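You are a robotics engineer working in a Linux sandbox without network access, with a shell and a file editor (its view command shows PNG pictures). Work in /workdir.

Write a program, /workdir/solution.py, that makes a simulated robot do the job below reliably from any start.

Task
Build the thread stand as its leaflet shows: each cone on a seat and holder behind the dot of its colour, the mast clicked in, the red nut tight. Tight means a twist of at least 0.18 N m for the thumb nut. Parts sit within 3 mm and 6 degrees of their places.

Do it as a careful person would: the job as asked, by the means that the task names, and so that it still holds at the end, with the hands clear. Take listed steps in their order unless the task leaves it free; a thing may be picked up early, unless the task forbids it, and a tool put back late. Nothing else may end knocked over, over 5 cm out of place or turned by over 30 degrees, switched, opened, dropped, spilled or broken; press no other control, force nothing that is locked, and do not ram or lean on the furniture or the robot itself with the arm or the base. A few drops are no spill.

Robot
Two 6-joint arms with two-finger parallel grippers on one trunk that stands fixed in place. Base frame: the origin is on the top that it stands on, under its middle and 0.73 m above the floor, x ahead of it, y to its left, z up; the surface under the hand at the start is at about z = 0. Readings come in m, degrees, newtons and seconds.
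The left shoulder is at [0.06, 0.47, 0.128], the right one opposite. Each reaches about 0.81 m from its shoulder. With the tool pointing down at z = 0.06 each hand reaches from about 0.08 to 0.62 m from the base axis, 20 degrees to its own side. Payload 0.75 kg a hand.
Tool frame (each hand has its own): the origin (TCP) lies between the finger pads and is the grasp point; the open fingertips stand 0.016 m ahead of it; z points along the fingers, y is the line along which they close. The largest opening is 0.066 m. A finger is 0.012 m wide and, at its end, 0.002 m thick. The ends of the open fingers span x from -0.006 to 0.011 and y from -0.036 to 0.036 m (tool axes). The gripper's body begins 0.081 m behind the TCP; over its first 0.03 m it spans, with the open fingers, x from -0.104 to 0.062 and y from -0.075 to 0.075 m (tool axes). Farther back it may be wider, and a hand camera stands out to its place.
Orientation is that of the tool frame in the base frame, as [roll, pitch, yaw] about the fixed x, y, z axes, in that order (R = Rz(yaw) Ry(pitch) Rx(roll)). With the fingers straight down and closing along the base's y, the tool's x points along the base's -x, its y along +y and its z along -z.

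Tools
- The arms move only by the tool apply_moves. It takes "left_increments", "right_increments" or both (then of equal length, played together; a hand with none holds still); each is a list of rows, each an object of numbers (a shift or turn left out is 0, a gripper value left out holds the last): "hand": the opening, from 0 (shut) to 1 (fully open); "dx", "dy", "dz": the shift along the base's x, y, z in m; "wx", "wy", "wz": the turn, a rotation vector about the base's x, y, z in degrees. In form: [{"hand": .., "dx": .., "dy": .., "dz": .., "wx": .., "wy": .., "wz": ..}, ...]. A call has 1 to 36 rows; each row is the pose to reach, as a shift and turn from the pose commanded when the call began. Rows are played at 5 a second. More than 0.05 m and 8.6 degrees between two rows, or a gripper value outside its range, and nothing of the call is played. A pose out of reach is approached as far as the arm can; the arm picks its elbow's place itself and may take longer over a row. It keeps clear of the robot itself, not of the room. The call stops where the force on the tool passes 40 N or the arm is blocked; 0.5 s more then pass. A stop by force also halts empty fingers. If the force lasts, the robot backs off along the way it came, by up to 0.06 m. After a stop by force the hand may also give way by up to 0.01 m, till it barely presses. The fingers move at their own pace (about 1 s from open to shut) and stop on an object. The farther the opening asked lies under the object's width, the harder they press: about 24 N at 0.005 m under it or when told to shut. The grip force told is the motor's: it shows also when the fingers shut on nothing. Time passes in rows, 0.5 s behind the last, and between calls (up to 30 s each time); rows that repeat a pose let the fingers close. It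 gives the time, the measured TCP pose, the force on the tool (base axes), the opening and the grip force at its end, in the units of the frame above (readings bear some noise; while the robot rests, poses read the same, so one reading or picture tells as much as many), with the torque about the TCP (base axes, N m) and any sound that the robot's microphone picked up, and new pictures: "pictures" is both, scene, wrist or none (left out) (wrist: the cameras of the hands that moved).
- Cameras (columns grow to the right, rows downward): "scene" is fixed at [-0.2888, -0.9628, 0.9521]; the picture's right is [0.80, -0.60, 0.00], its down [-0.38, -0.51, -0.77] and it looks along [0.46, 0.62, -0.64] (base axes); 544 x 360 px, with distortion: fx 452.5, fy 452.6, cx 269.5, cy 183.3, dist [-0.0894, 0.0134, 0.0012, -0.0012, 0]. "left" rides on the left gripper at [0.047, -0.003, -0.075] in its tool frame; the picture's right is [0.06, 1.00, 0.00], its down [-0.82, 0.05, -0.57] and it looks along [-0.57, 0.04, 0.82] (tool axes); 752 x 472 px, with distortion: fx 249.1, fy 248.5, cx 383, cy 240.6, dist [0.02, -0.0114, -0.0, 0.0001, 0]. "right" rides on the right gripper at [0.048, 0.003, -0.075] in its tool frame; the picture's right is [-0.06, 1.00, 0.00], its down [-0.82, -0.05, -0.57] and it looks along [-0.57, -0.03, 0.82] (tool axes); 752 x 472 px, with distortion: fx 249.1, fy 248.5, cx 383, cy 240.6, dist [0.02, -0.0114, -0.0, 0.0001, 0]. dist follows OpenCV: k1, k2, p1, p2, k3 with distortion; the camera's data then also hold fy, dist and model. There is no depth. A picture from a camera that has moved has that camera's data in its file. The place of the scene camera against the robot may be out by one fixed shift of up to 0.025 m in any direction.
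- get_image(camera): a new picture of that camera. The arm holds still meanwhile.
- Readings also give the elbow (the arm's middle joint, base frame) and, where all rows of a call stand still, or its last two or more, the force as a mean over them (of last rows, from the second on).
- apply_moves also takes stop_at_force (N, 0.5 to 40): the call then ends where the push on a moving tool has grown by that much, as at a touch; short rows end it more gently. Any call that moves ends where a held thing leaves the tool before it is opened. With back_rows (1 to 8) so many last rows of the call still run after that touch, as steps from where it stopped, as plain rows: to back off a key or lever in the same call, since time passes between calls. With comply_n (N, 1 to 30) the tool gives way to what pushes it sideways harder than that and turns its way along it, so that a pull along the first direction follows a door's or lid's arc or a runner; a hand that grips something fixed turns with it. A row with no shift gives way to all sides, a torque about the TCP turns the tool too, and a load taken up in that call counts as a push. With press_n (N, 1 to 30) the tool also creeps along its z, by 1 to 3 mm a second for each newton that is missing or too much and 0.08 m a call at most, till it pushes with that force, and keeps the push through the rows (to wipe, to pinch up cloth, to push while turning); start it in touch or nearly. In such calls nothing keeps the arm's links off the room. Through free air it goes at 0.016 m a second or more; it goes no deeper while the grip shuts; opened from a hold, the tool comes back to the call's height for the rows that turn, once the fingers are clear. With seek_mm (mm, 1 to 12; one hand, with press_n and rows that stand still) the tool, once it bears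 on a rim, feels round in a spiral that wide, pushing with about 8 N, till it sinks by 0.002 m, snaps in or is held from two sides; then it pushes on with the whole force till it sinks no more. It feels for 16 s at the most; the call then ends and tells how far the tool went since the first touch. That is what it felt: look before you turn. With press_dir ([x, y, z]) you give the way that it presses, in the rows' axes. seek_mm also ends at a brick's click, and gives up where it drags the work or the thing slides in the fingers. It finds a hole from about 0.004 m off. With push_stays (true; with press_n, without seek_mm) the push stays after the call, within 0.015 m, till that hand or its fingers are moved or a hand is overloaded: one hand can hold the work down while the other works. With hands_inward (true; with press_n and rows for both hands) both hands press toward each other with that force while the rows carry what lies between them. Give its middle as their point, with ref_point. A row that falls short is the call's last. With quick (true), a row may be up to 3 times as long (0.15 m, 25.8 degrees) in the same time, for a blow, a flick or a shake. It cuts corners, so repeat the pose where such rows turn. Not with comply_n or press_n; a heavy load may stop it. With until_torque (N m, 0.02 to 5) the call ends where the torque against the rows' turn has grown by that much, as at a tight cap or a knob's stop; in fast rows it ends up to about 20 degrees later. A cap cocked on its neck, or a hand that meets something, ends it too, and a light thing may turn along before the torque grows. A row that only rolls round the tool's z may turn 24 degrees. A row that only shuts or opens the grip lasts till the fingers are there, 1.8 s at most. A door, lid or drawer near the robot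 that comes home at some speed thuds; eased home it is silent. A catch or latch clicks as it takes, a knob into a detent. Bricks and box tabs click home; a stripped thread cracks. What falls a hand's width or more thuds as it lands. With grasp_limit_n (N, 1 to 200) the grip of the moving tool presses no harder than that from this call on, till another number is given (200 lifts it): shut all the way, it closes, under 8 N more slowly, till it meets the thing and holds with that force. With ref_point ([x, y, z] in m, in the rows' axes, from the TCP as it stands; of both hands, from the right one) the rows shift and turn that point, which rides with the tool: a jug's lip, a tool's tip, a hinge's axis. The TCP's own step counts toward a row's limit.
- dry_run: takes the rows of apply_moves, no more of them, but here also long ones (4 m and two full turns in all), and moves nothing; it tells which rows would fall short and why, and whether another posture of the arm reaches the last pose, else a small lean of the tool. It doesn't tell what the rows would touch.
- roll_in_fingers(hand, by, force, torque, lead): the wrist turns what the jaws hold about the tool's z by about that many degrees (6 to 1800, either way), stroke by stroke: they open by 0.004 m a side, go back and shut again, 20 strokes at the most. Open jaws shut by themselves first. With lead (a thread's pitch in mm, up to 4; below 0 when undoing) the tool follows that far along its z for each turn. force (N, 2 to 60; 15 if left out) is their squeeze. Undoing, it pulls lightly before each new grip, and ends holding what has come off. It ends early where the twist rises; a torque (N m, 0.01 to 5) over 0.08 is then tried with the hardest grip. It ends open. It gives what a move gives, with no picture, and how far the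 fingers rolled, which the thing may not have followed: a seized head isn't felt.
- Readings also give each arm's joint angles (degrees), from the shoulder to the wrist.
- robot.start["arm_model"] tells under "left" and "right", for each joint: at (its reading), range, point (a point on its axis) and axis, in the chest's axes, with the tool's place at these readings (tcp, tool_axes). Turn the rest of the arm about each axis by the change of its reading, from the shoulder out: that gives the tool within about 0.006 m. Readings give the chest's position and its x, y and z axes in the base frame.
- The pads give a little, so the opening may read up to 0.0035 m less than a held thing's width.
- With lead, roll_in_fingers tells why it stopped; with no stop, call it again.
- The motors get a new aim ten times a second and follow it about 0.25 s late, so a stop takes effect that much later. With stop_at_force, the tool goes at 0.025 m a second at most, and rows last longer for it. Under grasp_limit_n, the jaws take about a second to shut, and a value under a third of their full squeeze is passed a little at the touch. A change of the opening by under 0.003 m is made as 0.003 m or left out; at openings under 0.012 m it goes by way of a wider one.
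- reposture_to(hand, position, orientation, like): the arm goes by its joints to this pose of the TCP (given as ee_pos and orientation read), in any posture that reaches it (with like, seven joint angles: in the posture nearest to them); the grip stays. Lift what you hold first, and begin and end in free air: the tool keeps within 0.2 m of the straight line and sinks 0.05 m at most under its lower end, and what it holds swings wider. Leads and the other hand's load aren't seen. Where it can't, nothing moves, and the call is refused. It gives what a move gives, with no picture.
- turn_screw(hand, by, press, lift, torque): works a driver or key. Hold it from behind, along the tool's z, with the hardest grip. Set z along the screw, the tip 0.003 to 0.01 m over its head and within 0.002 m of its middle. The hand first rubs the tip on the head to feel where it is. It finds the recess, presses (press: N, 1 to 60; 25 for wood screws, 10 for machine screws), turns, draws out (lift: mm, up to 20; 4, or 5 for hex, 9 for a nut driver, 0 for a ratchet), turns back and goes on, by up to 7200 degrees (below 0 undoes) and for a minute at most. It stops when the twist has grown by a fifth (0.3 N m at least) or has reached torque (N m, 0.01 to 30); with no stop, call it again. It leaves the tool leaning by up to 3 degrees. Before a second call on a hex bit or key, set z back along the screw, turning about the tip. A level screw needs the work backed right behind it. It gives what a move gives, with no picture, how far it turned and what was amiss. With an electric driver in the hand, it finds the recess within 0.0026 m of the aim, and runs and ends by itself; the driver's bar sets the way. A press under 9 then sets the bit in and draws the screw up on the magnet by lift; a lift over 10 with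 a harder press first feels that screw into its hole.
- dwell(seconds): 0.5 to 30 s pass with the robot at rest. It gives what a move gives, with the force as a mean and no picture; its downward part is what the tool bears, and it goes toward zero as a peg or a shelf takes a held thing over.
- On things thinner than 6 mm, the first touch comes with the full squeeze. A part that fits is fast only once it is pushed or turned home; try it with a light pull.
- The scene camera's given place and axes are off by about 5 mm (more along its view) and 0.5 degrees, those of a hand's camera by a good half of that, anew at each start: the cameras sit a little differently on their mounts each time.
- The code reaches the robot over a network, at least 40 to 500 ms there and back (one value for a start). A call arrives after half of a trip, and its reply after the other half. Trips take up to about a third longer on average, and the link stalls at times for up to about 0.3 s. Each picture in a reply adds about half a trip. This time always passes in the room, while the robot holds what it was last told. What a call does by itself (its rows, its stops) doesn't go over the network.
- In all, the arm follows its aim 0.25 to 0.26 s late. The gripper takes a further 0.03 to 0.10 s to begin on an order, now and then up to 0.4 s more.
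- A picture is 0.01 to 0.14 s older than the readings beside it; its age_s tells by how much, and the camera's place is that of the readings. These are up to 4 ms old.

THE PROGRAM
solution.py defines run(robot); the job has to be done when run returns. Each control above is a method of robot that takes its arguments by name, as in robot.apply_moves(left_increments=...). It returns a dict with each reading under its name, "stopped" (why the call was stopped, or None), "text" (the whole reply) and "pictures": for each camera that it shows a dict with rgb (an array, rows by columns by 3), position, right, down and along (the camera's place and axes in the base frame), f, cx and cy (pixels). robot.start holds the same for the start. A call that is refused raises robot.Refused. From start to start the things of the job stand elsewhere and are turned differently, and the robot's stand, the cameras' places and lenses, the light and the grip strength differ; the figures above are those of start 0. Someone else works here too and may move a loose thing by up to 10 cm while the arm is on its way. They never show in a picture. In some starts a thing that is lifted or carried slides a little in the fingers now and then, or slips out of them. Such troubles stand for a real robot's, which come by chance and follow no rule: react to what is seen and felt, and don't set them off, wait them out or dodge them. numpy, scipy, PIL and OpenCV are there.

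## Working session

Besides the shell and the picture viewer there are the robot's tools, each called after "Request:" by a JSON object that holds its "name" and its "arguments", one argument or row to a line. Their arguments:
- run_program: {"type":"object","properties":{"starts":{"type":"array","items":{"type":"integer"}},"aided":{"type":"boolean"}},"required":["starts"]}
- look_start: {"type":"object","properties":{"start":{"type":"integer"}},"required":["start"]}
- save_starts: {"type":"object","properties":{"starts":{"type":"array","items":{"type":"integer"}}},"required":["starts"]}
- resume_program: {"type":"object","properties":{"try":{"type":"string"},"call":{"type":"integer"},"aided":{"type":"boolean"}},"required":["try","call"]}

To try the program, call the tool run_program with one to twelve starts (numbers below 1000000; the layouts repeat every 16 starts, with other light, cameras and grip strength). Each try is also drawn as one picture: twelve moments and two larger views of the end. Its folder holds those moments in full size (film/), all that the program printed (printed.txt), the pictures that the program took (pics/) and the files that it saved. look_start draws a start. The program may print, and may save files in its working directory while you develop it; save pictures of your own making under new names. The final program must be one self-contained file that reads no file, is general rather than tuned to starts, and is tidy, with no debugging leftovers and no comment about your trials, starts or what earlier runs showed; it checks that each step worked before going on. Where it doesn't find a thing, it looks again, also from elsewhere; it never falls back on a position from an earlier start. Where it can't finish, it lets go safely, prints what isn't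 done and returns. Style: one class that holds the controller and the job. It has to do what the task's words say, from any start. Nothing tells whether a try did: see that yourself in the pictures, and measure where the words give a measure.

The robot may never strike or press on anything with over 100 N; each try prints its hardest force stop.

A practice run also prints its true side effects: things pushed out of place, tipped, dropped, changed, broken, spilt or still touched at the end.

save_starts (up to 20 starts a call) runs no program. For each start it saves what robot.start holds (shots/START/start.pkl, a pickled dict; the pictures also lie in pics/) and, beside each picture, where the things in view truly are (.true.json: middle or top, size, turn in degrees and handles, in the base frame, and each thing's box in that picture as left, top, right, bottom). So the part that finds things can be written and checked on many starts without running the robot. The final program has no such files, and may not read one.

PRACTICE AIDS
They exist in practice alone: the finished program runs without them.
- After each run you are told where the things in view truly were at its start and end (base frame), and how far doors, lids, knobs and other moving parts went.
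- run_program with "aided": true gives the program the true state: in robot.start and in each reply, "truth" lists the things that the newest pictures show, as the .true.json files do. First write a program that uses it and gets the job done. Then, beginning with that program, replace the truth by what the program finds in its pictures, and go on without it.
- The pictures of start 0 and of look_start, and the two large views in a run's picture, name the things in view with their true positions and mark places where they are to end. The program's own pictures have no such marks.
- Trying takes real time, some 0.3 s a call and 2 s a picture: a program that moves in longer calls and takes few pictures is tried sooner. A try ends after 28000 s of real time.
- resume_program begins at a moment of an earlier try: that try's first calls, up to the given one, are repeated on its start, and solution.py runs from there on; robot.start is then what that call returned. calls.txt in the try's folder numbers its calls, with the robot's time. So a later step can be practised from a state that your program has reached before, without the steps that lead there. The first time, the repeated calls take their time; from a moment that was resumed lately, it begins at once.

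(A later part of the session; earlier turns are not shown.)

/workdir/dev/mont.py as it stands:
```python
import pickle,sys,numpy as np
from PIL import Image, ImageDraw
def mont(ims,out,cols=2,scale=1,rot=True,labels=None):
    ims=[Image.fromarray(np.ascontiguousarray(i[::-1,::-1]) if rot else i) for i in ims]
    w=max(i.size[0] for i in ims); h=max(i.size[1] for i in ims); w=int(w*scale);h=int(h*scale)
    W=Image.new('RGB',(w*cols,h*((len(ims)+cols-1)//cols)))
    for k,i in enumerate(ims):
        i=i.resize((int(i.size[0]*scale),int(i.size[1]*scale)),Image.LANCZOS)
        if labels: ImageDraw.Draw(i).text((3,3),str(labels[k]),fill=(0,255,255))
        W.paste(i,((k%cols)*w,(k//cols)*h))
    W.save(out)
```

```bash
cd /workdir; ls; ls dev; cat dev/kin.py; cat dev/exp_common.py
```

```text
dev
layout.py
pics
runs
shots
show_true.py
solution.py
start0
ba.py
ba2.py
ba3.py
col.py
col2.py
dots.py
em.py
em2.py
exp_common.py
fing.py
fing2.py
fing3.py
fing4.py
fr.py
fr2.py
kin.py
leaf.py
mont.py
plot.py
runs
shots
tb.py
tb2.py
vis0.py
import numpy as np
from scipy.spatial.transform import Rotation as Ro
def rot(ax,a):
    c,s=np.cos(a),np.sin(a)
    return np.array({'x':[[1,0,0],[0,c,-s],[0,s,c]],'y':[[c,0,s],[0,1,0],[-s,0,c]],'z':[[c,-s,0],[s,c,0],[0,0,1]]}[ax])
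def T(R=None,p=(0,0,0)):
    M=np.eye(4); M[:3,3]=p
    if R is not None: M[:3,:3]=R
    return M
def ori(yaw,lean=0):
    return rot('z',np.radians(yaw))@rot('y',np.radians(180-lean))
SH={'left':np.array([0.06,0.47,0.128]),'right':np.array([0.06,-0.47,0.128])}
L1,L2,L3=0.30584,0.30,0.1997
# q: waist, upper arm pitch down (from horizontal), elbow (relative), roll, pitch, spin
def frames(h,q):
    F=[T(rot('z',q[0]),SH[h])]
    F.append(F[-1]@T(rot('y',q[1])))
    F.append(F[-1]@T(rot('y',q[2]),(L1,0,0)))
    F.append(F[-1]@T(rot('x',q[3]),(L2,0,0)))
    F.append(F[-1]@T(rot('y',q[4])))
    F.append(F[-1]@T(rot('x',q[5])))
    F.append(F[-1]@T(rot('y',np.pi/2),(L3,0,0)))
    return F
def fk(h,q): return frames(h,q)[-1]
AX=[2,1,1,0,1,0]
def jac(h,q):
    F=frames(h,q); p=F[-1][:3,3]
    return np.array([np.r_[np.cross(F[i][:3,a],p-F[i][:3,3]),F[i][:3,a]] for i,a in enumerate(AX)]).T
def ik(h,M):
    w=M[:3,3]-L3*M[:3,2]-SH[h]; d=np.linalg.norm(w)
    c=(d*d-L1*L1-L2*L2)/(2*L1*L2)
    if abs(c)>1: return None
    q2=np.arccos(c); q0=np.arctan2(w[1],w[0])
    q1=-np.arctan2(w[2],np.hypot(w[0],w[1]))-np.arctan2(L2*np.sin(q2),L1+L2*c)
    W=(rot('z',q0)@rot('y',q1+q2)).T@M[:3,:3]@rot('y',-np.pi/2)
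    q4=np.arccos(np.clip(W[0,0],-1,1)); q3=np.arctan2(W[1,0],-W[2,0]); q5=np.arctan2(W[0,1],W[0,2])
    return np.array([q0,q1,q2,q3,q4,q5])
def pose(r,h): return T(Ro.from_euler('xyz',r[h+'_orientation'],degrees=True).as_matrix(),r[h+'_ee_pos'])
if __name__=='__main__':
    import pickle
    np.set_printoptions(precision=2,suppress=True,linewidth=170)
    log=pickle.load(open('runs/003_start10/log.pkl','rb'))
    for h,c,r in log[1::2]:
        M=pose(r,h); q=ik(h,M); j=np.array(r[h+'_joint angles'])[[0,1,3,4,5,6]]
        print(h,np.degrees(q),j,np.abs(fk(h,q)-M).max())
        p=r['pictures'][h]; C=T(np.array([p['right'],p['down'],p['along']]).T,p['position'])
        print((np.linalg.inv(M)@C)[:3].ravel()*1000)
import pickle,time
class Exp:
    def __init__(s,robot):
        s.r=robot; s.log=[('start',None,robot.start)]
        s.cmd={h:pose(robot.start,h) for h in('left','right')}
    def path(s,h,Ms,pic='wrist',hand=None,hold=2,**kw):
        rows=[]; C=s.cmd[h]
        for M in list(Ms)+[Ms[-1]]*hold:
            d=M[:3,3]-C[:3,3]; w=Ro.from_matrix(M[:3,:3]@C[:3,:3].T).as_rotvec(degrees=True)
            rows.append(dict(dx=d[0],dy=d[1],dz=d[2],wx=w[0],wy=w[1],wz=w[2]))
            if hand is not None: rows[-1]['hand']=hand
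        if pic: kw['pictures']=pic
        r=s.r.apply_moves(**{h+'_increments':rows},**kw)
        s.cmd[h]=Ms[-1]; s.log.append((h,Ms[-1],r))
        if r['stopped']: print(len(s.log)-1,'stopped',r['stopped'])
        return r
    def go(s,h,M,**kw):
        C=s.cmd[h]; d=M[:3,3]-C[:3,3]; w=Ro.from_matrix(M[:3,:3]@C[:3,:3].T).as_rotvec()
        n=int(max(np.linalg.norm(d)/0.03,np.degrees(np.linalg.norm(w))/7))+1
        return s.path(h,[T(Ro.from_rotvec(w*k/n).as_matrix()@C[:3,:3],C[:3,3]+d*k/n) for k in range(1,n+1)],**kw)
    def save(s): pickle.dump(s.log,open('log.pkl','wb'))
```

```bash
cd /workdir; cat dev/vis0.py; cat dev/ba.py; cat solution.py
```

```text
"""prototype contour fitting used for measuring the geometry"""
import numpy as np, cv2
from kin import *
def inv(M): return T(M[:3,:3].T,-M[:3,:3].T@M[:3,3])
def ap(M,P): return P@M[:3,:3].T+M[:3,3]
def exp6(x): return T(Ro.from_rotvec(x[3:]).as_matrix(),x[:3])
def log6(M): return np.r_[M[:3,3],Ro.from_matrix(M[:3,:3]).as_rotvec()]
def campose(p):
    U,_,V=np.linalg.svd(np.array([p['right'],p['down'],p['along']],float).T); return T(U@V,p['position'])
def proj(p,c):
    z=np.maximum(c[:,2],1e-3); x=c[:,0]/z;y=c[:,1]/z
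    k1,k2,p1,p2,k3=p['dist']; r2=np.minimum(x*x+y*y,3.6); d=1+k1*r2+k2*r2*r2+k3*r2**3
    return np.c_[p['f']*(x*d+2*p1*x*y+p2*(r2+2*x*x))+p['cx'],p['fy']*(y*d+p1*(r2+2*y*y)+2*p2*x*y)+p['cy']]
def rays(p,uv):
    K=np.array([[p['f'],0,p['cx']],[0,p['fy'],p['cy']],[0,0,1]])
    x=cv2.undistortPointsIter(np.array(uv,float).reshape(-1,1,2),K,np.array(p['dist'],float),None,None,(3,30,1e-7)).reshape(-1,2)
    return np.c_[x,np.ones(len(x))]
def ring(r,z,c=(0,0),n=24):
    a=(np.arange(n)+.5)*2*np.pi/n
    return np.c_[c[0]+r*np.cos(a),c[1]+r*np.sin(a),np.full(n,z)],np.c_[-np.sin(a),np.cos(a),np.zeros(n)]
def line(a,b,n=10):
    a,b=np.array(a,float),np.array(b,float); t=((np.arange(n)+.5)/n*0.9+0.05)[:,None]
    return a+t*(b-a),np.tile((b-a)/np.linalg.norm(b-a),(n,1))
def cat(L): return np.vstack([l[0] for l in L]),np.vstack([l[1] for l in L])
def rect(hx,hy,z,n=(6,6)):
    return cat([line((hx,-hy,z),(hx,hy,z),n[1]),line((hx,hy,z),(-hx,hy,z),n[0]),line((-hx,hy,z),(-hx,-hy,z),n[1]),line((-hx,-hy,z),(hx,-hy,z),n[0])])
def posts(h,z0,z1,n=4): return cat([line((a*h,b*h,z0),(a*h,b*h,z1),n) for a in(-1,1) for b in(-1,1)])
def sil(r0,z0,r1,z1,eye,c=(0,0),n=8):
    e=eye[:2]-c; d=np.linalg.norm(e); re=r0+(r1-r0)*(eye[2]-z0)/(z1-z0)
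    a=np.arctan2(e[1],e[0]); b=np.arccos(np.clip(re/d,-1,1)); o=[]
    for s in(1,-1):
        u=np.array([np.cos(a+s*b),np.sin(a+s*b)]); A,B=np.r_[c+r0*u,z0],np.r_[c+r1*u,z1]
        o.append(line(A,B,n) if s>0 else line(B,A,n))
    return cat(o)
def frus(r0,z0,r1,z1,c=(0,0),n=16):
    a=np.arange(n)*2*np.pi/n; k=np.cos(np.pi/n); s=(r1-r0)*k/(z1-z0)
    N=np.c_[np.cos(a),np.sin(a),np.full(n,-s)]; d=r0*k-s*z0+N[:,:2]@np.array(c,float)
    return np.vstack([np.c_[N,d],[0,0,1,z1],[0,0,-1,-z0]])
def box(hx,hy,z0,z1): return np.array([[1,0,0,hx],[-1,0,0,hx],[0,1,0,hy],[0,-1,0,hy],[0,0,1,z1],[0,0,-1,-z0]],float)
def blocked(S,eye,P,eps=2e-4):
    a=S[:,3]-eps-S[:,:3]@eye; b=(P-eye)@S[:,:3].T
    with np.errstate(divide='ignore',invalid='ignore'): t=a/b
    return np.where(b<0,t,0).max(1)<np.minimum(np.where(b>0,t,1).min(1),1)
def prep(p):
    p=dict(p); p['img']=cv2.GaussianBlur(p['rgb'].astype(np.float32),(0,0),0.6); return p
def imnormal(p,M,P,D):
    u=proj(p,ap(M,P)); t=proj(p,ap(M,P+D*1e-4))-u; t/=np.linalg.norm(t,axis=1)[:,None]+1e-12
    return u,np.c_[-t[:,1],t[:,0]]
def search(p,u,m,L,sig,pol=None,thr=3):
    k=np.arange(-L-1,L+1.01,0.5); t=np.c_[m[:,1],-m[:,0]]
    pr=0
    for o in(-1,0,1):
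        X=((u+o*t)[:,None,:]+k[None,:,None]*m[:,None,:]).astype(np.float32)
        pr=pr+cv2.remap(p['img'],X[...,0],X[...,1],cv2.INTER_CUBIC,borderMode=cv2.BORDER_REPLICATE)/3
    d=pr[:,2:]-pr[:,:-2]; g=np.linalg.norm(d,axis=2); k=k[1:-1]
    if pol is not None: g=np.where(np.abs(pol).sum(1)[:,None]>0,np.einsum('nkc,nc->nk',d,pol),g)
    pk=(g[:,1:-1]>=g[:,:-2])&(g[:,1:-1]>g[:,2:])&(g[:,1:-1]>thr)
    sc=np.where(pk,np.abs(g[:,1:-1])*np.exp(-0.5*(k[1:-1]/sig)**2),0); i=sc.argmax(1)+1; n=np.arange(len(u))
    a,b,c=g[n,i-1],g[n,i],g[n,i+1]; off=k[i]+0.25*(a-c)/np.minimum(a-2*b+c,-1e-6)
    return off,np.where(sc.max(1)>0,b,0)
def darkmask(p):
    g=cv2.GaussianBlur(p['rgb'],(0,0),1.5).astype(int); m=((g.max(2)<95)&(g.max(2)-g.min(2)<45)).astype(np.uint8)
    n,l=cv2.connectedComponents(m); keep=np.isin(l,[l[440,40],l[440,710],l[400,20],l[400,730]])&(m>0)
    return cv2.dilate(keep.astype(np.uint8),np.ones((9,9),np.uint8))>0
from vis0 import *
import pickle,json,sys,itertools
from scipy.optimize import least_squares
from mont import mont
np.set_printoptions(precision=2,suppress=True,linewidth=170)
G0=dict(pz=8,px=52,pxn=52,py=172,dx=43,d1=52,d2=135,dr=9,p1=52,p2=135,pr=3.7,ph=72,ptr=2,pth=75,so=15,sz=38,si=9,sx=44,sy=95,sr=4,sx2=44,sy2=95,
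  seat=27.5,seath=11,seathole=5,h0=17.5,h1=13.5,hh=41,hhole=5,c0=27.5,c1=22,cz=94,c2=13,ch=108,chole=10,cz0=2,bl=148,bw=11,bh=12,e1=52,e2=135,er=5,ehole=2.5,bhole=5.5,nut=15.8,nuth=16,nuthole=4,col=10.5,colh=10,colhole=4.5)
def model(name,g,eye):
    g={k:v/1000 for k,v in g.items()}; C={};S=[]
    if name=='plate':
        z=g['pz']; ys=[g['d2'],g['d1'],-g['d1'],-g['d2']]; ps=[g['p2'],g['p1'],-g['p1'],-g['p2']]
        C['dots']=cat([ring(g['dr'],z,(-g['dx'],y)) for y in ys])
        x0,x1,y=-g['pxn'],g['px'],g['py']
        C['far']=line((x1,-y,z),(x1,y,z),30); C['near']=line((x0,y,z),(x0,-y,z),30)
        C['ends']=cat([line((x1,y,z),(x0,y,z),10),line((x0,-y,z),(x1,-y,z),10)])
        C['pins']=cat([sil(g['pr'],z+0.004,g['pr'],g['ph']-0.002,eye,np.array([0,y]),8) for y in ps])
        C['tips']=cat([ring(g['ptr'],g['pth'],(0,y),8) for y in ps])
        C['sock']=cat([rect(g['so'],g['so'],g['sz'],(4,4)),posts(g['so'],z,g['sz'])])
        C['hole']=rect(g['si'],g['si'],g['sz'],(4,4))
        C['screw']=cat([ring(g['sr'],z,(a,b*y),10) for a,y in((-g['sx'],g['sy']),(g['sx2'],g['sy2'])) for b in(-1,1)])
        S=[box(g['px']-0.002,g['py'],0,z),box(g['so'],g['so'],z,g['sz'])]+[frus(g['pr'],z,g['pr'],g['ph'],(0,y)) for y in ps]
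    elif name=='cone seat':
        r,h=g['seat'],g['seath']; C['top']=ring(r,h,n=32);C['bot']=ring(r,0,n=32);C['hole']=ring(g['seathole'],h,n=10);S=[frus(r,0,r,h)]
    elif name=='cone holder':
        C['top']=ring(g['h1'],g['hh']);C['bot']=ring(g['h0'],0);C['sil']=sil(g['h0'],0,g['h1'],g['hh'],eye);C['hole']=ring(g['hhole'],g['hh'],n=12);S=[frus(g['h0'],0,g['h1'],g['hh'])]
    elif name=='overlock thread cone':
        C['top']=ring(g['c2'],g['ch']);C['hole']=ring(g['chole'],g['ch']);C['bot']=ring(g['c0'],g['cz0']);C['sh']=ring(g['c1'],g['cz']);C['sil']=sil(g['c0'],g['cz0'],g['c1'],g['cz'],eye,n=12)
        S=[frus(g['c0'],g['cz0'],g['c1'],g['cz']),frus(g['c2'],0.09,g['c2'],g['ch'])]
    elif name=='thread guide bar':
        C['top']=rect(g['bl'],g['bw'],g['bh'],(24,3));C['bot']=rect(g['bl'],g['bw'],0,(24,3))
        ys=[g['e2'],g['e1'],-g['e1'],-g['e2']]
        C['eye']=cat([ring(g['er'],g['bh'],(y,0),12) for y in ys]);C['eyeh']=cat([ring(g['ehole'],g['bh'],(y,0),8) for y in ys]);C['hole']=rect(g['bhole'],g['bhole'],g['bh'],(3,3));S=[box(g['bl'],g['bw'],0,g['bh'])]
    elif name in('thumb nut','brass collar'):
        k='nut' if 'nut' in name else 'col'; r,h=g[k],g[k+'h']; C['top']=ring(r,h);C['bot']=ring(r,0);C['hole']=ring(g[k+'hole'],h,n=10);S=[frus(r,0,r,h)]
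    else: S=[box(0.012,0.012,0,0.21),box(0.03,0.03,0,0.035)]
    return C,S
def classes(p):
    im=cv2.GaussianBlur(p['rgb'].astype(np.float32),(0,0),1)+1; R,G,B=im[...,0],im[...,1],im[...,2]
    w=np.median(im[(G/R>0.62)&(G/R<0.86)&(B/R>0.3)&(B/R<0.6)&(R>80)],0); n=im/w*[200,148,85]
    u,v=np.log(n[...,0]/n[...,1]),np.log(n[...,2]/n[...,1])
    return [(v<-0.8)&(u<0.45),(u<-0.25),(v>0.15)&(u>0.15),(u>0.3)&(v>-0.12)&(v<0.12)&(n[...,1]>90)]
def initpose(p,PL):
    C=campose(p); X=ap(PL,np.array([[-0.043,y,0.008] for y in(0.135,0.052,-0.052,-0.135)])); U=proj(p,ap(inv(C),X)); obs=[]
    for k,m in enumerate(classes(p)):
        n,l,st,cen=cv2.connectedComponentsWithStats(m.astype(np.uint8)); z=ap(inv(C),X)[k,2]
        ar=cv2.contourArea(proj(p,ap(inv(C),ring(0.009,X[k,2],X[k,:2])[0])).astype(np.float32))
        c=[(np.linalg.norm(cen[i]-U[k]),i) for i in range(1,n) if 0.5*ar<st[i,4]<1.6*ar]
        if c and min(c)[0]<55: obs.append((k,cen[min(c)[1]]))
    if len(obs)<2: return None
    k=[o[0] for o in obs]; uv=np.array([o[1] for o in obs])
    f=lambda x:np.r_[(proj(p,ap(inv(C@exp6(x)),X[k]))-uv).ravel(),x/[.008,.008,.008,.04,.04,.04]]
    s=least_squares(f,np.zeros(6),x_scale=0.01)
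    return C@exp6(s.x) if s.cost<12 else None
def objs_of(truth,PL):
    return [('plate',PL)]+[(t['name'],T(rot('z',np.radians(t['yaw'])),t['centre'][:2]+[0])) for t in truth]
def samples(name,M,C,g):
    eye=ap(inv(M),C[:3,3]); cs,S=model(name,g,eye); P,D=cat(list(cs.values())); tag=np.concatenate([[k]*len(v[0]) for k,v in cs.items()])
    return P,D,tag
def measure(p,C,objs,g,L,sig):
    sol=[(inv(M),model(n,g,ap(inv(M),C[:3,3]))[1]) for n,M in objs]; out=[]
    for j,(n,M) in enumerate(objs):
        if n=='square mast': continue
        P,D,tag=samples(n,M,C,g); A=inv(C)@M; u,m=imnormal(p,A,P,D); c=ap(A,P)
        ok=(c[:,2]>0.03)&(u[:,0]>6)&(u[:,0]<745)&(u[:,1]>6)&(u[:,1]<465)&(np.hypot(c[:,0],c[:,1])<1.8*c[:,2])&(np.linalg.norm(c,axis=1)<0.42)
        ok[ok]&=~p['dark'][u[ok,1].astype(int),u[ok,0].astype(int)]
        if ok.sum()<8: continue
        W=ap(M,P)
        for Mi,SS in sol:
            for S in SS: ok&=~blocked(S,ap(Mi,C[:3,3]),ap(Mi,W))
        idx=np.where(ok)[0]
        if len(idx)<8: continue
        off,s=search(p,u[idx],m[idx],L,sig); k=s>0
        out.append((j,idx[k],(u[idx]+off[:,None]*m[idx])[k],m[idx][k],np.minimum(s[k]/15,1),tag[idx[k]]))
    return out
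def resid(p,C,objs,g,meas):
    return np.concatenate([((proj(p,ap(inv(C)@objs[j][1],samples(*objs[j],C,g)[0][idx]))-e)*m).sum(1) for j,idx,e,m,w,_ in meas])
def refine(p,C,objs,g,sched=((8,5),(6,3),(4,2),(3,1.5))):
    for L,sig in sched:
        me=measure(p,C,objs,g,L,sig)
        W=np.vstack([ap(objs[j][1],samples(*objs[j],C,g)[0][idx]) for j,idx,*_ in me]); e,m,w=[np.concatenate([a[k] for a in me]) for k in(2,3,4)]
        s=least_squares(lambda x:((proj(p,ap(inv(C@exp6(x)),W))-e)*m).sum(1)*w,np.zeros(6),loss='cauchy',f_scale=sig/3,x_scale=0.01,max_nfev=15); C=C@exp6(s.x)
    return C
def draw(p,C,objs,g,k=2):
    im=cv2.resize(p['rgb'],None,fx=k,fy=k,interpolation=cv2.INTER_CUBIC)
    for j,idx,e,m,w,_ in measure(p,C,objs,g,3,1.5):
        u=proj(p,ap(inv(C)@objs[j][1],samples(*objs[j],C,g)[0][idx]))
        for a,b in zip(u,e): cv2.circle(im,tuple(((a+.5)*k-.5).round().astype(int)),1,(0,0,255) if np.linalg.norm(a-b)<0.7 else (255,0,255),-1)
    return im
if __name__=='__main__':
    sets=[]
    for run,PL,ids in(('004_start1',T(None,[0.41,-0.06,0]),list(range(3,34))+list(range(229,260))),('003_start10',T(rot('z',-0.03),[0.41,-0.085,0]),[2,6,7,8,9,10,11,12,13,14])):
        log=pickle.load(open(f'runs/{run}/log.pkl','rb')); V=[]
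        for i in ids:
            h=log[i][0]; p=prep(log[i][2]['pictures'][h]); p['dark']=darkmask(p); p['id']=(run,i,h); V.append(p)
        # plate from the loose parts: grid search of the offset on the first view
        sets.append(dict(V=V,PL=PL,truth=log[0][2]['truth']))
        for p in V[:40:5]:
            C=initpose(p,PL); print(p['id'],None if C is None else (log6(C@inv(campose(p)))[3:]*57.3,(C-campose(p))[:3,3]*1000))
    pickle.dump(sets,open('/tmp/sets.pkl','wb'))
    ims=[]
    for S in sets:
        for p in S['V'][1:3]:
            C=initpose(p,S['PL']); ob=objs_of(S['truth'],S['PL']); C=refine(p,C,ob[:1],G0); ims.append(draw(p,C,ob,G0,1))
    mont(ims,'/tmp/a.png')
import numpy as np
from scipy.spatial.transform import Rotation as Ro
def rot(ax,a):
    c,s=np.cos(a),np.sin(a)
    return np.array({'x':[[1,0,0],[0,c,-s],[0,s,c]],'y':[[c,0,s],[0,1,0],[-s,0,c]],'z':[[c,-s,0],[s,c,0],[0,0,1]]}[ax])
def T(R=None,p=(0,0,0)):
    M=np.eye(4); M[:3,3]=p
    if R is not None: M[:3,:3]=R
    return M
def ori(yaw,lean=0):
    return rot('z',np.radians(yaw))@rot('y',np.radians(180-lean))
SH={'left':np.array([0.06,0.47,0.128]),'right':np.array([0.06,-0.47,0.128])}
L1,L2,L3=0.30584,0.30,0.1997
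# q: waist, upper arm pitch down (from horizontal), elbow (relative), roll, pitch, spin
def frames(h,q):
    F=[T(rot('z',q[0]),SH[h])]
    F.append(F[-1]@T(rot('y',q[1])))
    F.append(F[-1]@T(rot('y',q[2]),(L1,0,0)))
    F.append(F[-1]@T(rot('x',q[3]),(L2,0,0)))
    F.append(F[-1]@T(rot('y',q[4])))
    F.append(F[-1]@T(rot('x',q[5])))
    F.append(F[-1]@T(rot('y',np.pi/2),(L3,0,0)))
    return F
def fk(h,q): return frames(h,q)[-1]
AX=[2,1,1,0,1,0]
def jac(h,q):
    F=frames(h,q); p=F[-1][:3,3]
    return np.array([np.r_[np.cross(F[i][:3,a],p-F[i][:3,3]),F[i][:3,a]] for i,a in enumerate(AX)]).T
def ik(h,M):
    w=M[:3,3]-L3*M[:3,2]-SH[h]; d=np.linalg.norm(w)
    c=(d*d-L1*L1-L2*L2)/(2*L1*L2)
    if abs(c)>1: return None
    q2=np.arccos(c); q0=np.arctan2(w[1],w[0])
    q1=-np.arctan2(w[2],np.hypot(w[0],w[1]))-np.arctan2(L2*np.sin(q2),L1+L2*c)
    W=(rot('z',q0)@rot('y',q1+q2)).T@M[:3,:3]@rot('y',-np.pi/2)
    q4=np.arccos(np.clip(W[0,0],-1,1)); q3=np.arctan2(W[1,0],-W[2,0]); q5=np.arctan2(W[0,1],W[0,2])
    return np.array([q0,q1,q2,q3,q4,q5])
def pose(r,h): return T(Ro.from_euler('xyz',r[h+'_orientation'],degrees=True).as_matrix(),r[h+'_ee_pos'])
import pickle,time
class Exp:
    def __init__(s,robot):
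        s.r=robot; s.log=[('start',None,robot.start)]
        s.cmd={h:pose(robot.start,h) for h in('left','right')}
    def path(s,h,Ms,pic='wrist',hand=None,hold=2,**kw):
        rows=[]; C=s.cmd[h]
        for M in list(Ms)+[Ms[-1]]*hold:
            d=M[:3,3]-C[:3,3]; w=Ro.from_matrix(M[:3,:3]@C[:3,:3].T).as_rotvec(degrees=True)
            rows.append(dict(dx=d[0],dy=d[1],dz=d[2],wx=w[0],wy=w[1],wz=w[2]))
            if hand is not None: rows[-1]['hand']=hand
        if pic: kw['pictures']=pic
        r=s.r.apply_moves(**{h+'_increments':rows},**kw)
        s.cmd[h]=Ms[-1]; s.log.append((h,Ms[-1],r))
        if r['stopped']: print(len(s.log)-1,'stopped',r['stopped'])
        return r
    def go(s,h,M,**kw):
        C=s.cmd[h]; d=M[:3,3]-C[:3,3]; w=Ro.from_matrix(M[:3,:3]@C[:3,:3].T).as_rotvec()
        n=int(max(np.linalg.norm(d)/0.03,np.degrees(np.linalg.norm(w))/7))+1
        return s.path(h,[T(Ro.from_rotvec(w*k/n).as_matrix()@C[:3,:3],C[:3,3]+d*k/n) for k in range(1,n+1)],**kw)
    def save(s): pickle.dump(s.log,open('log.pkl','wb'))
def run(robot):
    e=Exp(robot); h='right'
    e.go('left',T(ori(0),[0.33,0.35,0.30]),pic=None)
    for yaw,lean,p in [(0,0,(.38,-.1,.17)),(60,0,(.38,-.12,.16)),(-30,10,(.39,-.12,.16)),(90,5,(.38,-.14,.16)),(40,30,(.36,-.1,.14)),(20,-15,(.38,-.16,.2)),(0,20,(.33,-.1,.2)),(45,10,(.36,-.14,.27))]:
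        e.go(h,T(ori(yaw,lean),p))
    e.go(h,T(ori(20,25),(.40,-.1,.16)))
    for w in (1,.82,.6,.42,.25,0,1): e.path(h,[e.cmd[h]],hand=w,hold=6)
    e.go(h,T(ori(20,0),(.33,-.25,.3)))
    m=np.array([.268,-.333,.211])
    for yaw,lean,back,up in [(17,0,0,.05),(17,0,0,.03),(62,0,0.0,.035),(107,0,0,.035),(-28,0,0,.035),(17,-20,-0.01,.04),(17,20,0.02,.035),(40,25,0.03,.03),(62,20,0.02,.03)]:
        a=np.radians(yaw); e.go(h,T(ori(yaw,lean),m+[-back*np.cos(a),-back*np.sin(a),up]))
    e.go(h,T(ori(20,0),(.30,-.35,.3)))
    e.go(h,T(ori(0,0),(.369,-.40,.28)))
    for yaw,lean,p in [(0,0,(.362,-.432,.16)),(0,0,(.362,-.432,.135)),(0,25,(.34,-.432,.135)),(45,15,(.355,-.44,.14)),(-20,15,(.36,-.43,.14))]:
        e.go(h,T(ori(yaw,lean),p))
    e.go(h,T(ori(0,0),(.369,-.40,.28)))
    e.save()
```

```bash
cd /workdir; cat dev/em2.py dev/fing4.py dev/mont.py dev/plot.py; cat dev/fr2.py | head -60; cat shots/0/pics/*right*.true.json | head -c 2500; ls shots/0/pics
```

```text
from ba import *
D=pickle.load(open('/tmp/em.pkl','rb'))
def grav(h,q):
    F=frames(h,q); o=np.zeros(6)
    pts=[(1,F[1]@[.15,0,0,1],0.8),(2,F[2]@[.15,0,0,1],0.8),(5,F[6]@[0,0,-.12,1],0.7)]
    for j,a in enumerate(AX):
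        for k,P,m in pts:
            if k>=j: o[j]+=F[j][:3,a]@np.cross(P[:3]-F[j][:3,3],[0,0,-9.81*m])
    return o
def run(name,npar,f,S):
    def res(x): return np.concatenate([log6(inv(f(x,d))@d[5])*[1000,1000,1000,200,200,200] for d in S])
    s=least_squares(lambda x:np.r_[res(x),x*5],np.zeros(npar),x_scale=0.01,loss='soft_l1'); r=res(s.x).reshape(-1,6)/[1,1,1,3.49,3.49,3.49]
    print(' ',name,'rms',r.std(0),'par',np.degrees(s.x[:6]),s.x[6:9]*1000,np.degrees(s.x[9:])); return r
for key in (('004_start1','right'),('004_start1','left'),('003_start10','right')):
    S=[d for d in D if d[:2]==key]; print(key,len(S))
    run('joint',6,lambda x,d:fk(d[1],d[3]+x[:6]),S)
    run('joint+cam',12,lambda x,d:fk(d[1],d[3]+x[:6])@exp6(x[6:12]),S)
    run('+grav',15,lambda x,d:fk(d[1],d[3]+x[:6]+grav(d[1],d[3])*[0,x[12],x[13],x[14],x[14],0])@exp6(x[6:12]),S)
    r=run('+back',21,lambda x,d:fk(d[1],d[3]+x[:6]+np.sign(d[6])*x[15:21]+grav(d[1],d[3])*[0,x[12],x[13],x[14],x[14],0])@exp6(x[6:12]),S)
src=open('fing3.py').read(); exec(src[:src.index("log=pickle")])
from scipy.sparse import lil_matrix
cams=[]
MN5=inv(V[11]['M'])@campose(V[11])
cams.append(([V[i] for i in(3,5,11,12,13,14,15)],MN5))
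l3=pickle.load(open('runs/003_start10/log.pkl','rb')); ps=[dict(prep(l3[i][2]['pictures']['left']),w=l3[i][2]['left_width']) for i in(1,20,21,22)]; cams.append((ps,inv(pose(l3[1][2],'left'))@campose(ps[0])))
for s in range(16):
  st=pickle.load(open(f'shots/{s}/start.pkl','rb'))
  for h in ('left','right'):
    p=dict(prep(st['pictures'][h]),w=st[h+'_width']); cams.append(([p],inv(pose(st,h))@campose(p)))
X=np.array([mount(ps,MN)[0]*[1e-3,1e-3,1e-3,.01745,.01745,.01745] for ps,MN in cams]); F=F[:12]; F1=F.copy(); pad=F0[12:]
for it in range(2):
    me=[[meas(p,exp6(x)@MN,np.r_[F,pad],3,1.5) for p in ps] for x,(ps,MN) in zip(X,cams)]
    def f(z):
        F=z[:12]; X=z[12:].reshape(-1,6)/1000; o=[(F-F1)*.05,(F-F1)[[8,11]]*10]
        for x,(ps,MN),m in zip(X,cams,me):
            M=exp6(x)@MN; o+=[r(p,M,np.r_[F,pad],k)*.6 for p,k in zip(ps,m)]+[(M-MN)[:3,3]/.003,x[3:]/.004]
        return np.concatenate(o)
    s=least_squares(f,np.r_[F,X.ravel()*1000],loss='soft_l1',f_scale=1,max_nfev=6); F=s.x[:12]; X=s.x[12:].reshape(-1,6)/1000
print(F.reshape(-1,3),np.median(abs(s.fun)))
D=np.array([np.r_[(exp6(x)@c[1]-c[1])[:3,3]*1000,np.degrees(x[3:])] for x,c in zip(X,cams)]); print(D[:6],D.mean(0),D.std(0))
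# leaflet corners
def tri(name,obs):
    r=lambda X:np.concatenate([proj(V[i],ap(inv(V[i]['C']),X[None]))[0]-uv for i,uv in obs]); s=least_squares(r,[.55,-.1,.1]); print(name,s.x*1000,np.abs(s.fun).max())
R=lambda x,y,ox,oy:(751-(x-ox),471-(y-oy))
tri('top right',[(25,R(414,561,0,472)),(32,R(995,965,752,944))])
tri('top left',[(26,R(1076,584,752,472)),(11,(492,418))])
tri('bottom right',[(11,(84,68)),(20,R(398,207,0,0))])
tri('bottom left',[(11,(520,171)),(21,R(1116,120,752,0))])
import pickle,sys,numpy as np
from PIL import Image, ImageDraw
def mont(ims,out,cols=2,scale=1,rot=True,labels=None):
    ims=[Image.fromarray(np.ascontiguousarray(i[::-1,::-1]) if rot else i) for i in ims]
    w=max(i.size[0] for i in ims); h=max(i.size[1] for i in ims); w=int(w*scale);h=int(h*scale)
    W=Image.new('RGB',(w*cols,h*((len(ims)+cols-1)//cols)))
    for k,i in enumerate(ims):
        i=i.resize((int(i.size[0]*scale),int(i.size[1]*scale)),Image.LANCZOS)
        if labels: ImageDraw.Draw(i).text((3,3),str(labels[k]),fill=(0,255,255))
        W.paste(i,((k%cols)*w,(k//cols)*h))
    W.save(out)
import numpy as np, cv2
COL=[(200,0,0),(0,130,0),(0,0,220),(200,120,0),(160,0,160),(0,150,150)]
def panels(ps,out,cols=3,w=480,h=300):
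    """ps: list of (title,[(x,y,line?)...])"""
    W=np.full((h*((len(ps)+cols-1)//cols),w*cols,3),255,np.uint8)
    for k,(t,ss) in enumerate(ps):
        I=np.full((h,w,3),255,np.uint8)
        X=np.concatenate([np.asarray(s[0],float) for s in ss]);Y=np.concatenate([np.asarray(s[1],float) for s in ss])
        x0,x1,y0,y1=np.nanmin(X),np.nanmax(X)+1e-9,np.nanmin(Y),np.nanmax(Y)+1e-9
        f=lambda x,y:(int(50+(x-x0)/(x1-x0)*(w-65)),int(h-25-(y-y0)/(y1-y0)*(h-50)))
        for v in np.linspace(0,1,5):
            y=y0+v*(y1-y0);x=x0+v*(x1-x0)
            cv2.line(I,f(x0,y),f(x1,y),(225,225,225));cv2.line(I,f(x,y0),f(x,y1),(225,225,225))
            cv2.putText(I,'%.3g'%y,(2,f(x0,y)[1]+4),0,0.38,(0,0,0));cv2.putText(I,'%.3g'%x,(f(x,y0)[0]-14,h-8),0,0.38,(0,0,0))
        for c,s in zip(COL*5,ss):
            P=[f(x,y) for x,y in zip(s[0],s[1]) if np.isfinite(x+y)]
            for p in P: cv2.circle(I,p,2,c,-1)
            if len(s)>2 and s[2]: cv2.polylines(I,[np.array(P)],False,c)
        cv2.putText(I,t,(55,15),0,0.5,(0,0,0))
        W[(k//cols)*h:(k//cols+1)*h,(k%cols)*w:(k%cols+1)*w]=I
    cv2.imwrite(out,W[...,::-1])
from kin import *; from plot import *; import pickle
np.set_printoptions(precision=2,suppress=True,linewidth=170)
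log=pickle.load(open('runs/004_start1/log.pkl','rb'))
ps=[]
for h,i0 in (('left',229),):
    L=log[i0:i0+223]
    qc=np.array([ik(h,l[1]) for l in L]); qr=np.array([ik(h,pose(l[2],h)) for l in L])
    jr=np.array([np.array(l[2][h+'_joint angles'])[[0,1,3,4,5,6]] for l in L])*[-1,1,1,-1,1,-1]+[0,-78.79,-11.21,0,0,0]
    tau=np.array([jac(h,q).T@np.r_[l[2][h+'_mean force'],l[2][h+'_moment']] for q,l in zip(qr,L)])
    qc,qr=np.degrees(qc),np.degrees(qr)
    n=np.arange(193)
    for j in range(6):
        ps.append((f'{h} j{j} cmd, read',[(n,qc[30:,j]-qc[30,j],1),(n,qr[30:,j]-qc[30,j],1),(n,jr[30:,j]-qc[30,j],1)]))
    P=np.array([l[2][h+'_ee_pos'] for l in L]); C=np.array([l[1][:3,3] for l in L])
    for j in (1,2): ps.append((f'tau {j}',[(n,tau[30:,j],1)]))
    for i in range(1,31,2): print(i,(qr-qc)[i],np.sign(qc[i]-qc[i-1]).astype(int),(P-C)[i]*1000,tau[i])
panels(ps,'/tmp/a.png',cols=2,w=760,h=300)
{"time_s": 0.0, "things": [{"name": "cone seat", "centre": [0.259, 0.037, 0.006], "size": [0.056, 0.053, 0.011], "yaw": -109.0, "tilt": 0, "foot_top_z": [0.0, 0.011], "box": [567, -35, 650, 49]}, {"name": "cone holder", "centre": [0.243, 0.148, 0.021], "size": [0.035, 0.035, 0.041], "yaw": -91.0, "tilt": 0, "foot_top_z": [0.0, 0.041], "box": [710, -22, 776, 24]}, {"name": "overlock thread cone", "centre": [0.319, -0.448, 0.054], "size": [0.056, 0.053, 0.108], "yaw": -89.0, "tilt": 0, "foot_top_z": [0.0, 0.108], "box": [41, 102, 169, 170]}, {"name": "cone seat", "centre": [0.32, 0.205, 0.006], "size": [0.056, 0.053, 0.011], "yaw": -65.0, "tilt": 0, "foot_top_z": [0.0, 0.011], "box": [711, 41, 789, 115]}, {"name": "cone holder", "centre": [0.091, 0.028, 0.021], "size": [0.035, 0.035, 0.041], "yaw": -121.0, "tilt": 0, "foot_top_z": [0.0, 0.041]}, {"name": "overlock thread cone",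 "centre": [0.446, -0.495, 0.054], "size": [0.056, 0.053, 0.108], "yaw": 131.0, "tilt": 0, "foot_top_z": [0.0, 0.108], "box": [101, 198, 171, 265]}, {"name": "cone seat", "centre": [0.321, 0.12, 0.006], "size": [0.056, 0.053, 0.011], "yaw": -88.0, "tilt": 0, "foot_top_z": [0.0, 0.011], "box": [629, 47, 705, 115]}, {"name": "cone holder", "centre": [0.234, -0.127, 0.021], "size": [0.035, 0.035, 0.041], "yaw": -77.0, "tilt": 0, "foot_top_z": [0.0, 0.041], "box": [397, -38, 439, 17]}, {"name": "overlock thread cone", "centre": [0.298, -0.365, 0.054], "size": [0.056, 0.053, 0.108], "yaw": -76.0, "tilt": 0, "foot_top_z": [0.0, 0.108], "box": [106, 66, 227, 140]}, {"name": "cone seat", "centre": [0.451, 0.229, 0.006], "size": [0.056, 0.053, 0.011], "yaw": -130.0, "tilt": 0, "foot_top_z": [0.0, 0.011], "box": [667, 171, 728, 215]}, {"name": "cone holder", "centre": [0.166, -0.04, 0.021], "size": [0.035, 0.035, 0.041], "yaw": -100.0, "tilt": 0, "foot_top_z": [0.0, 0.041]}, {"name": "overlock thread cone", "centre": [0.414, -0.407, 0.054], "size": [0.056, 0.053, 0.108], "yaw": -101.0, "tilt": 0, "foot_top_z": [0.0, 0.108], "box": [151, 175, 236, 244]}, {"name": "thread guide bar", "centre": [0.428, -0.148, 0.006], "size": [0.296, 0.022, 0.012], "yaw": 84.0, "tilt": 0, "foot_top_z": [0.0, 0.012], "box": [290, 179, 516, 205]}, {"name": "brass collar", "centre": [0.151, -0.152, 0.005], "size": [0.022, 0.021, 0.01], "yaw": 99.0, "tilt": 0, "foot_top_z": [0.0, 0.01]}, {"name": "square mast", "centre": [0.113, -0.301, 0.111], "size": [0.016, 0.016, 0.201], "yaw": -122.0, "tilt": 0, "foot_top_z": [0.0000_left.json
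000_left.png
000_left.true.json
000_right.json
000_right.png
000_right.true.json
000_scene.json
000_scene.png
000_scene.true.json
```

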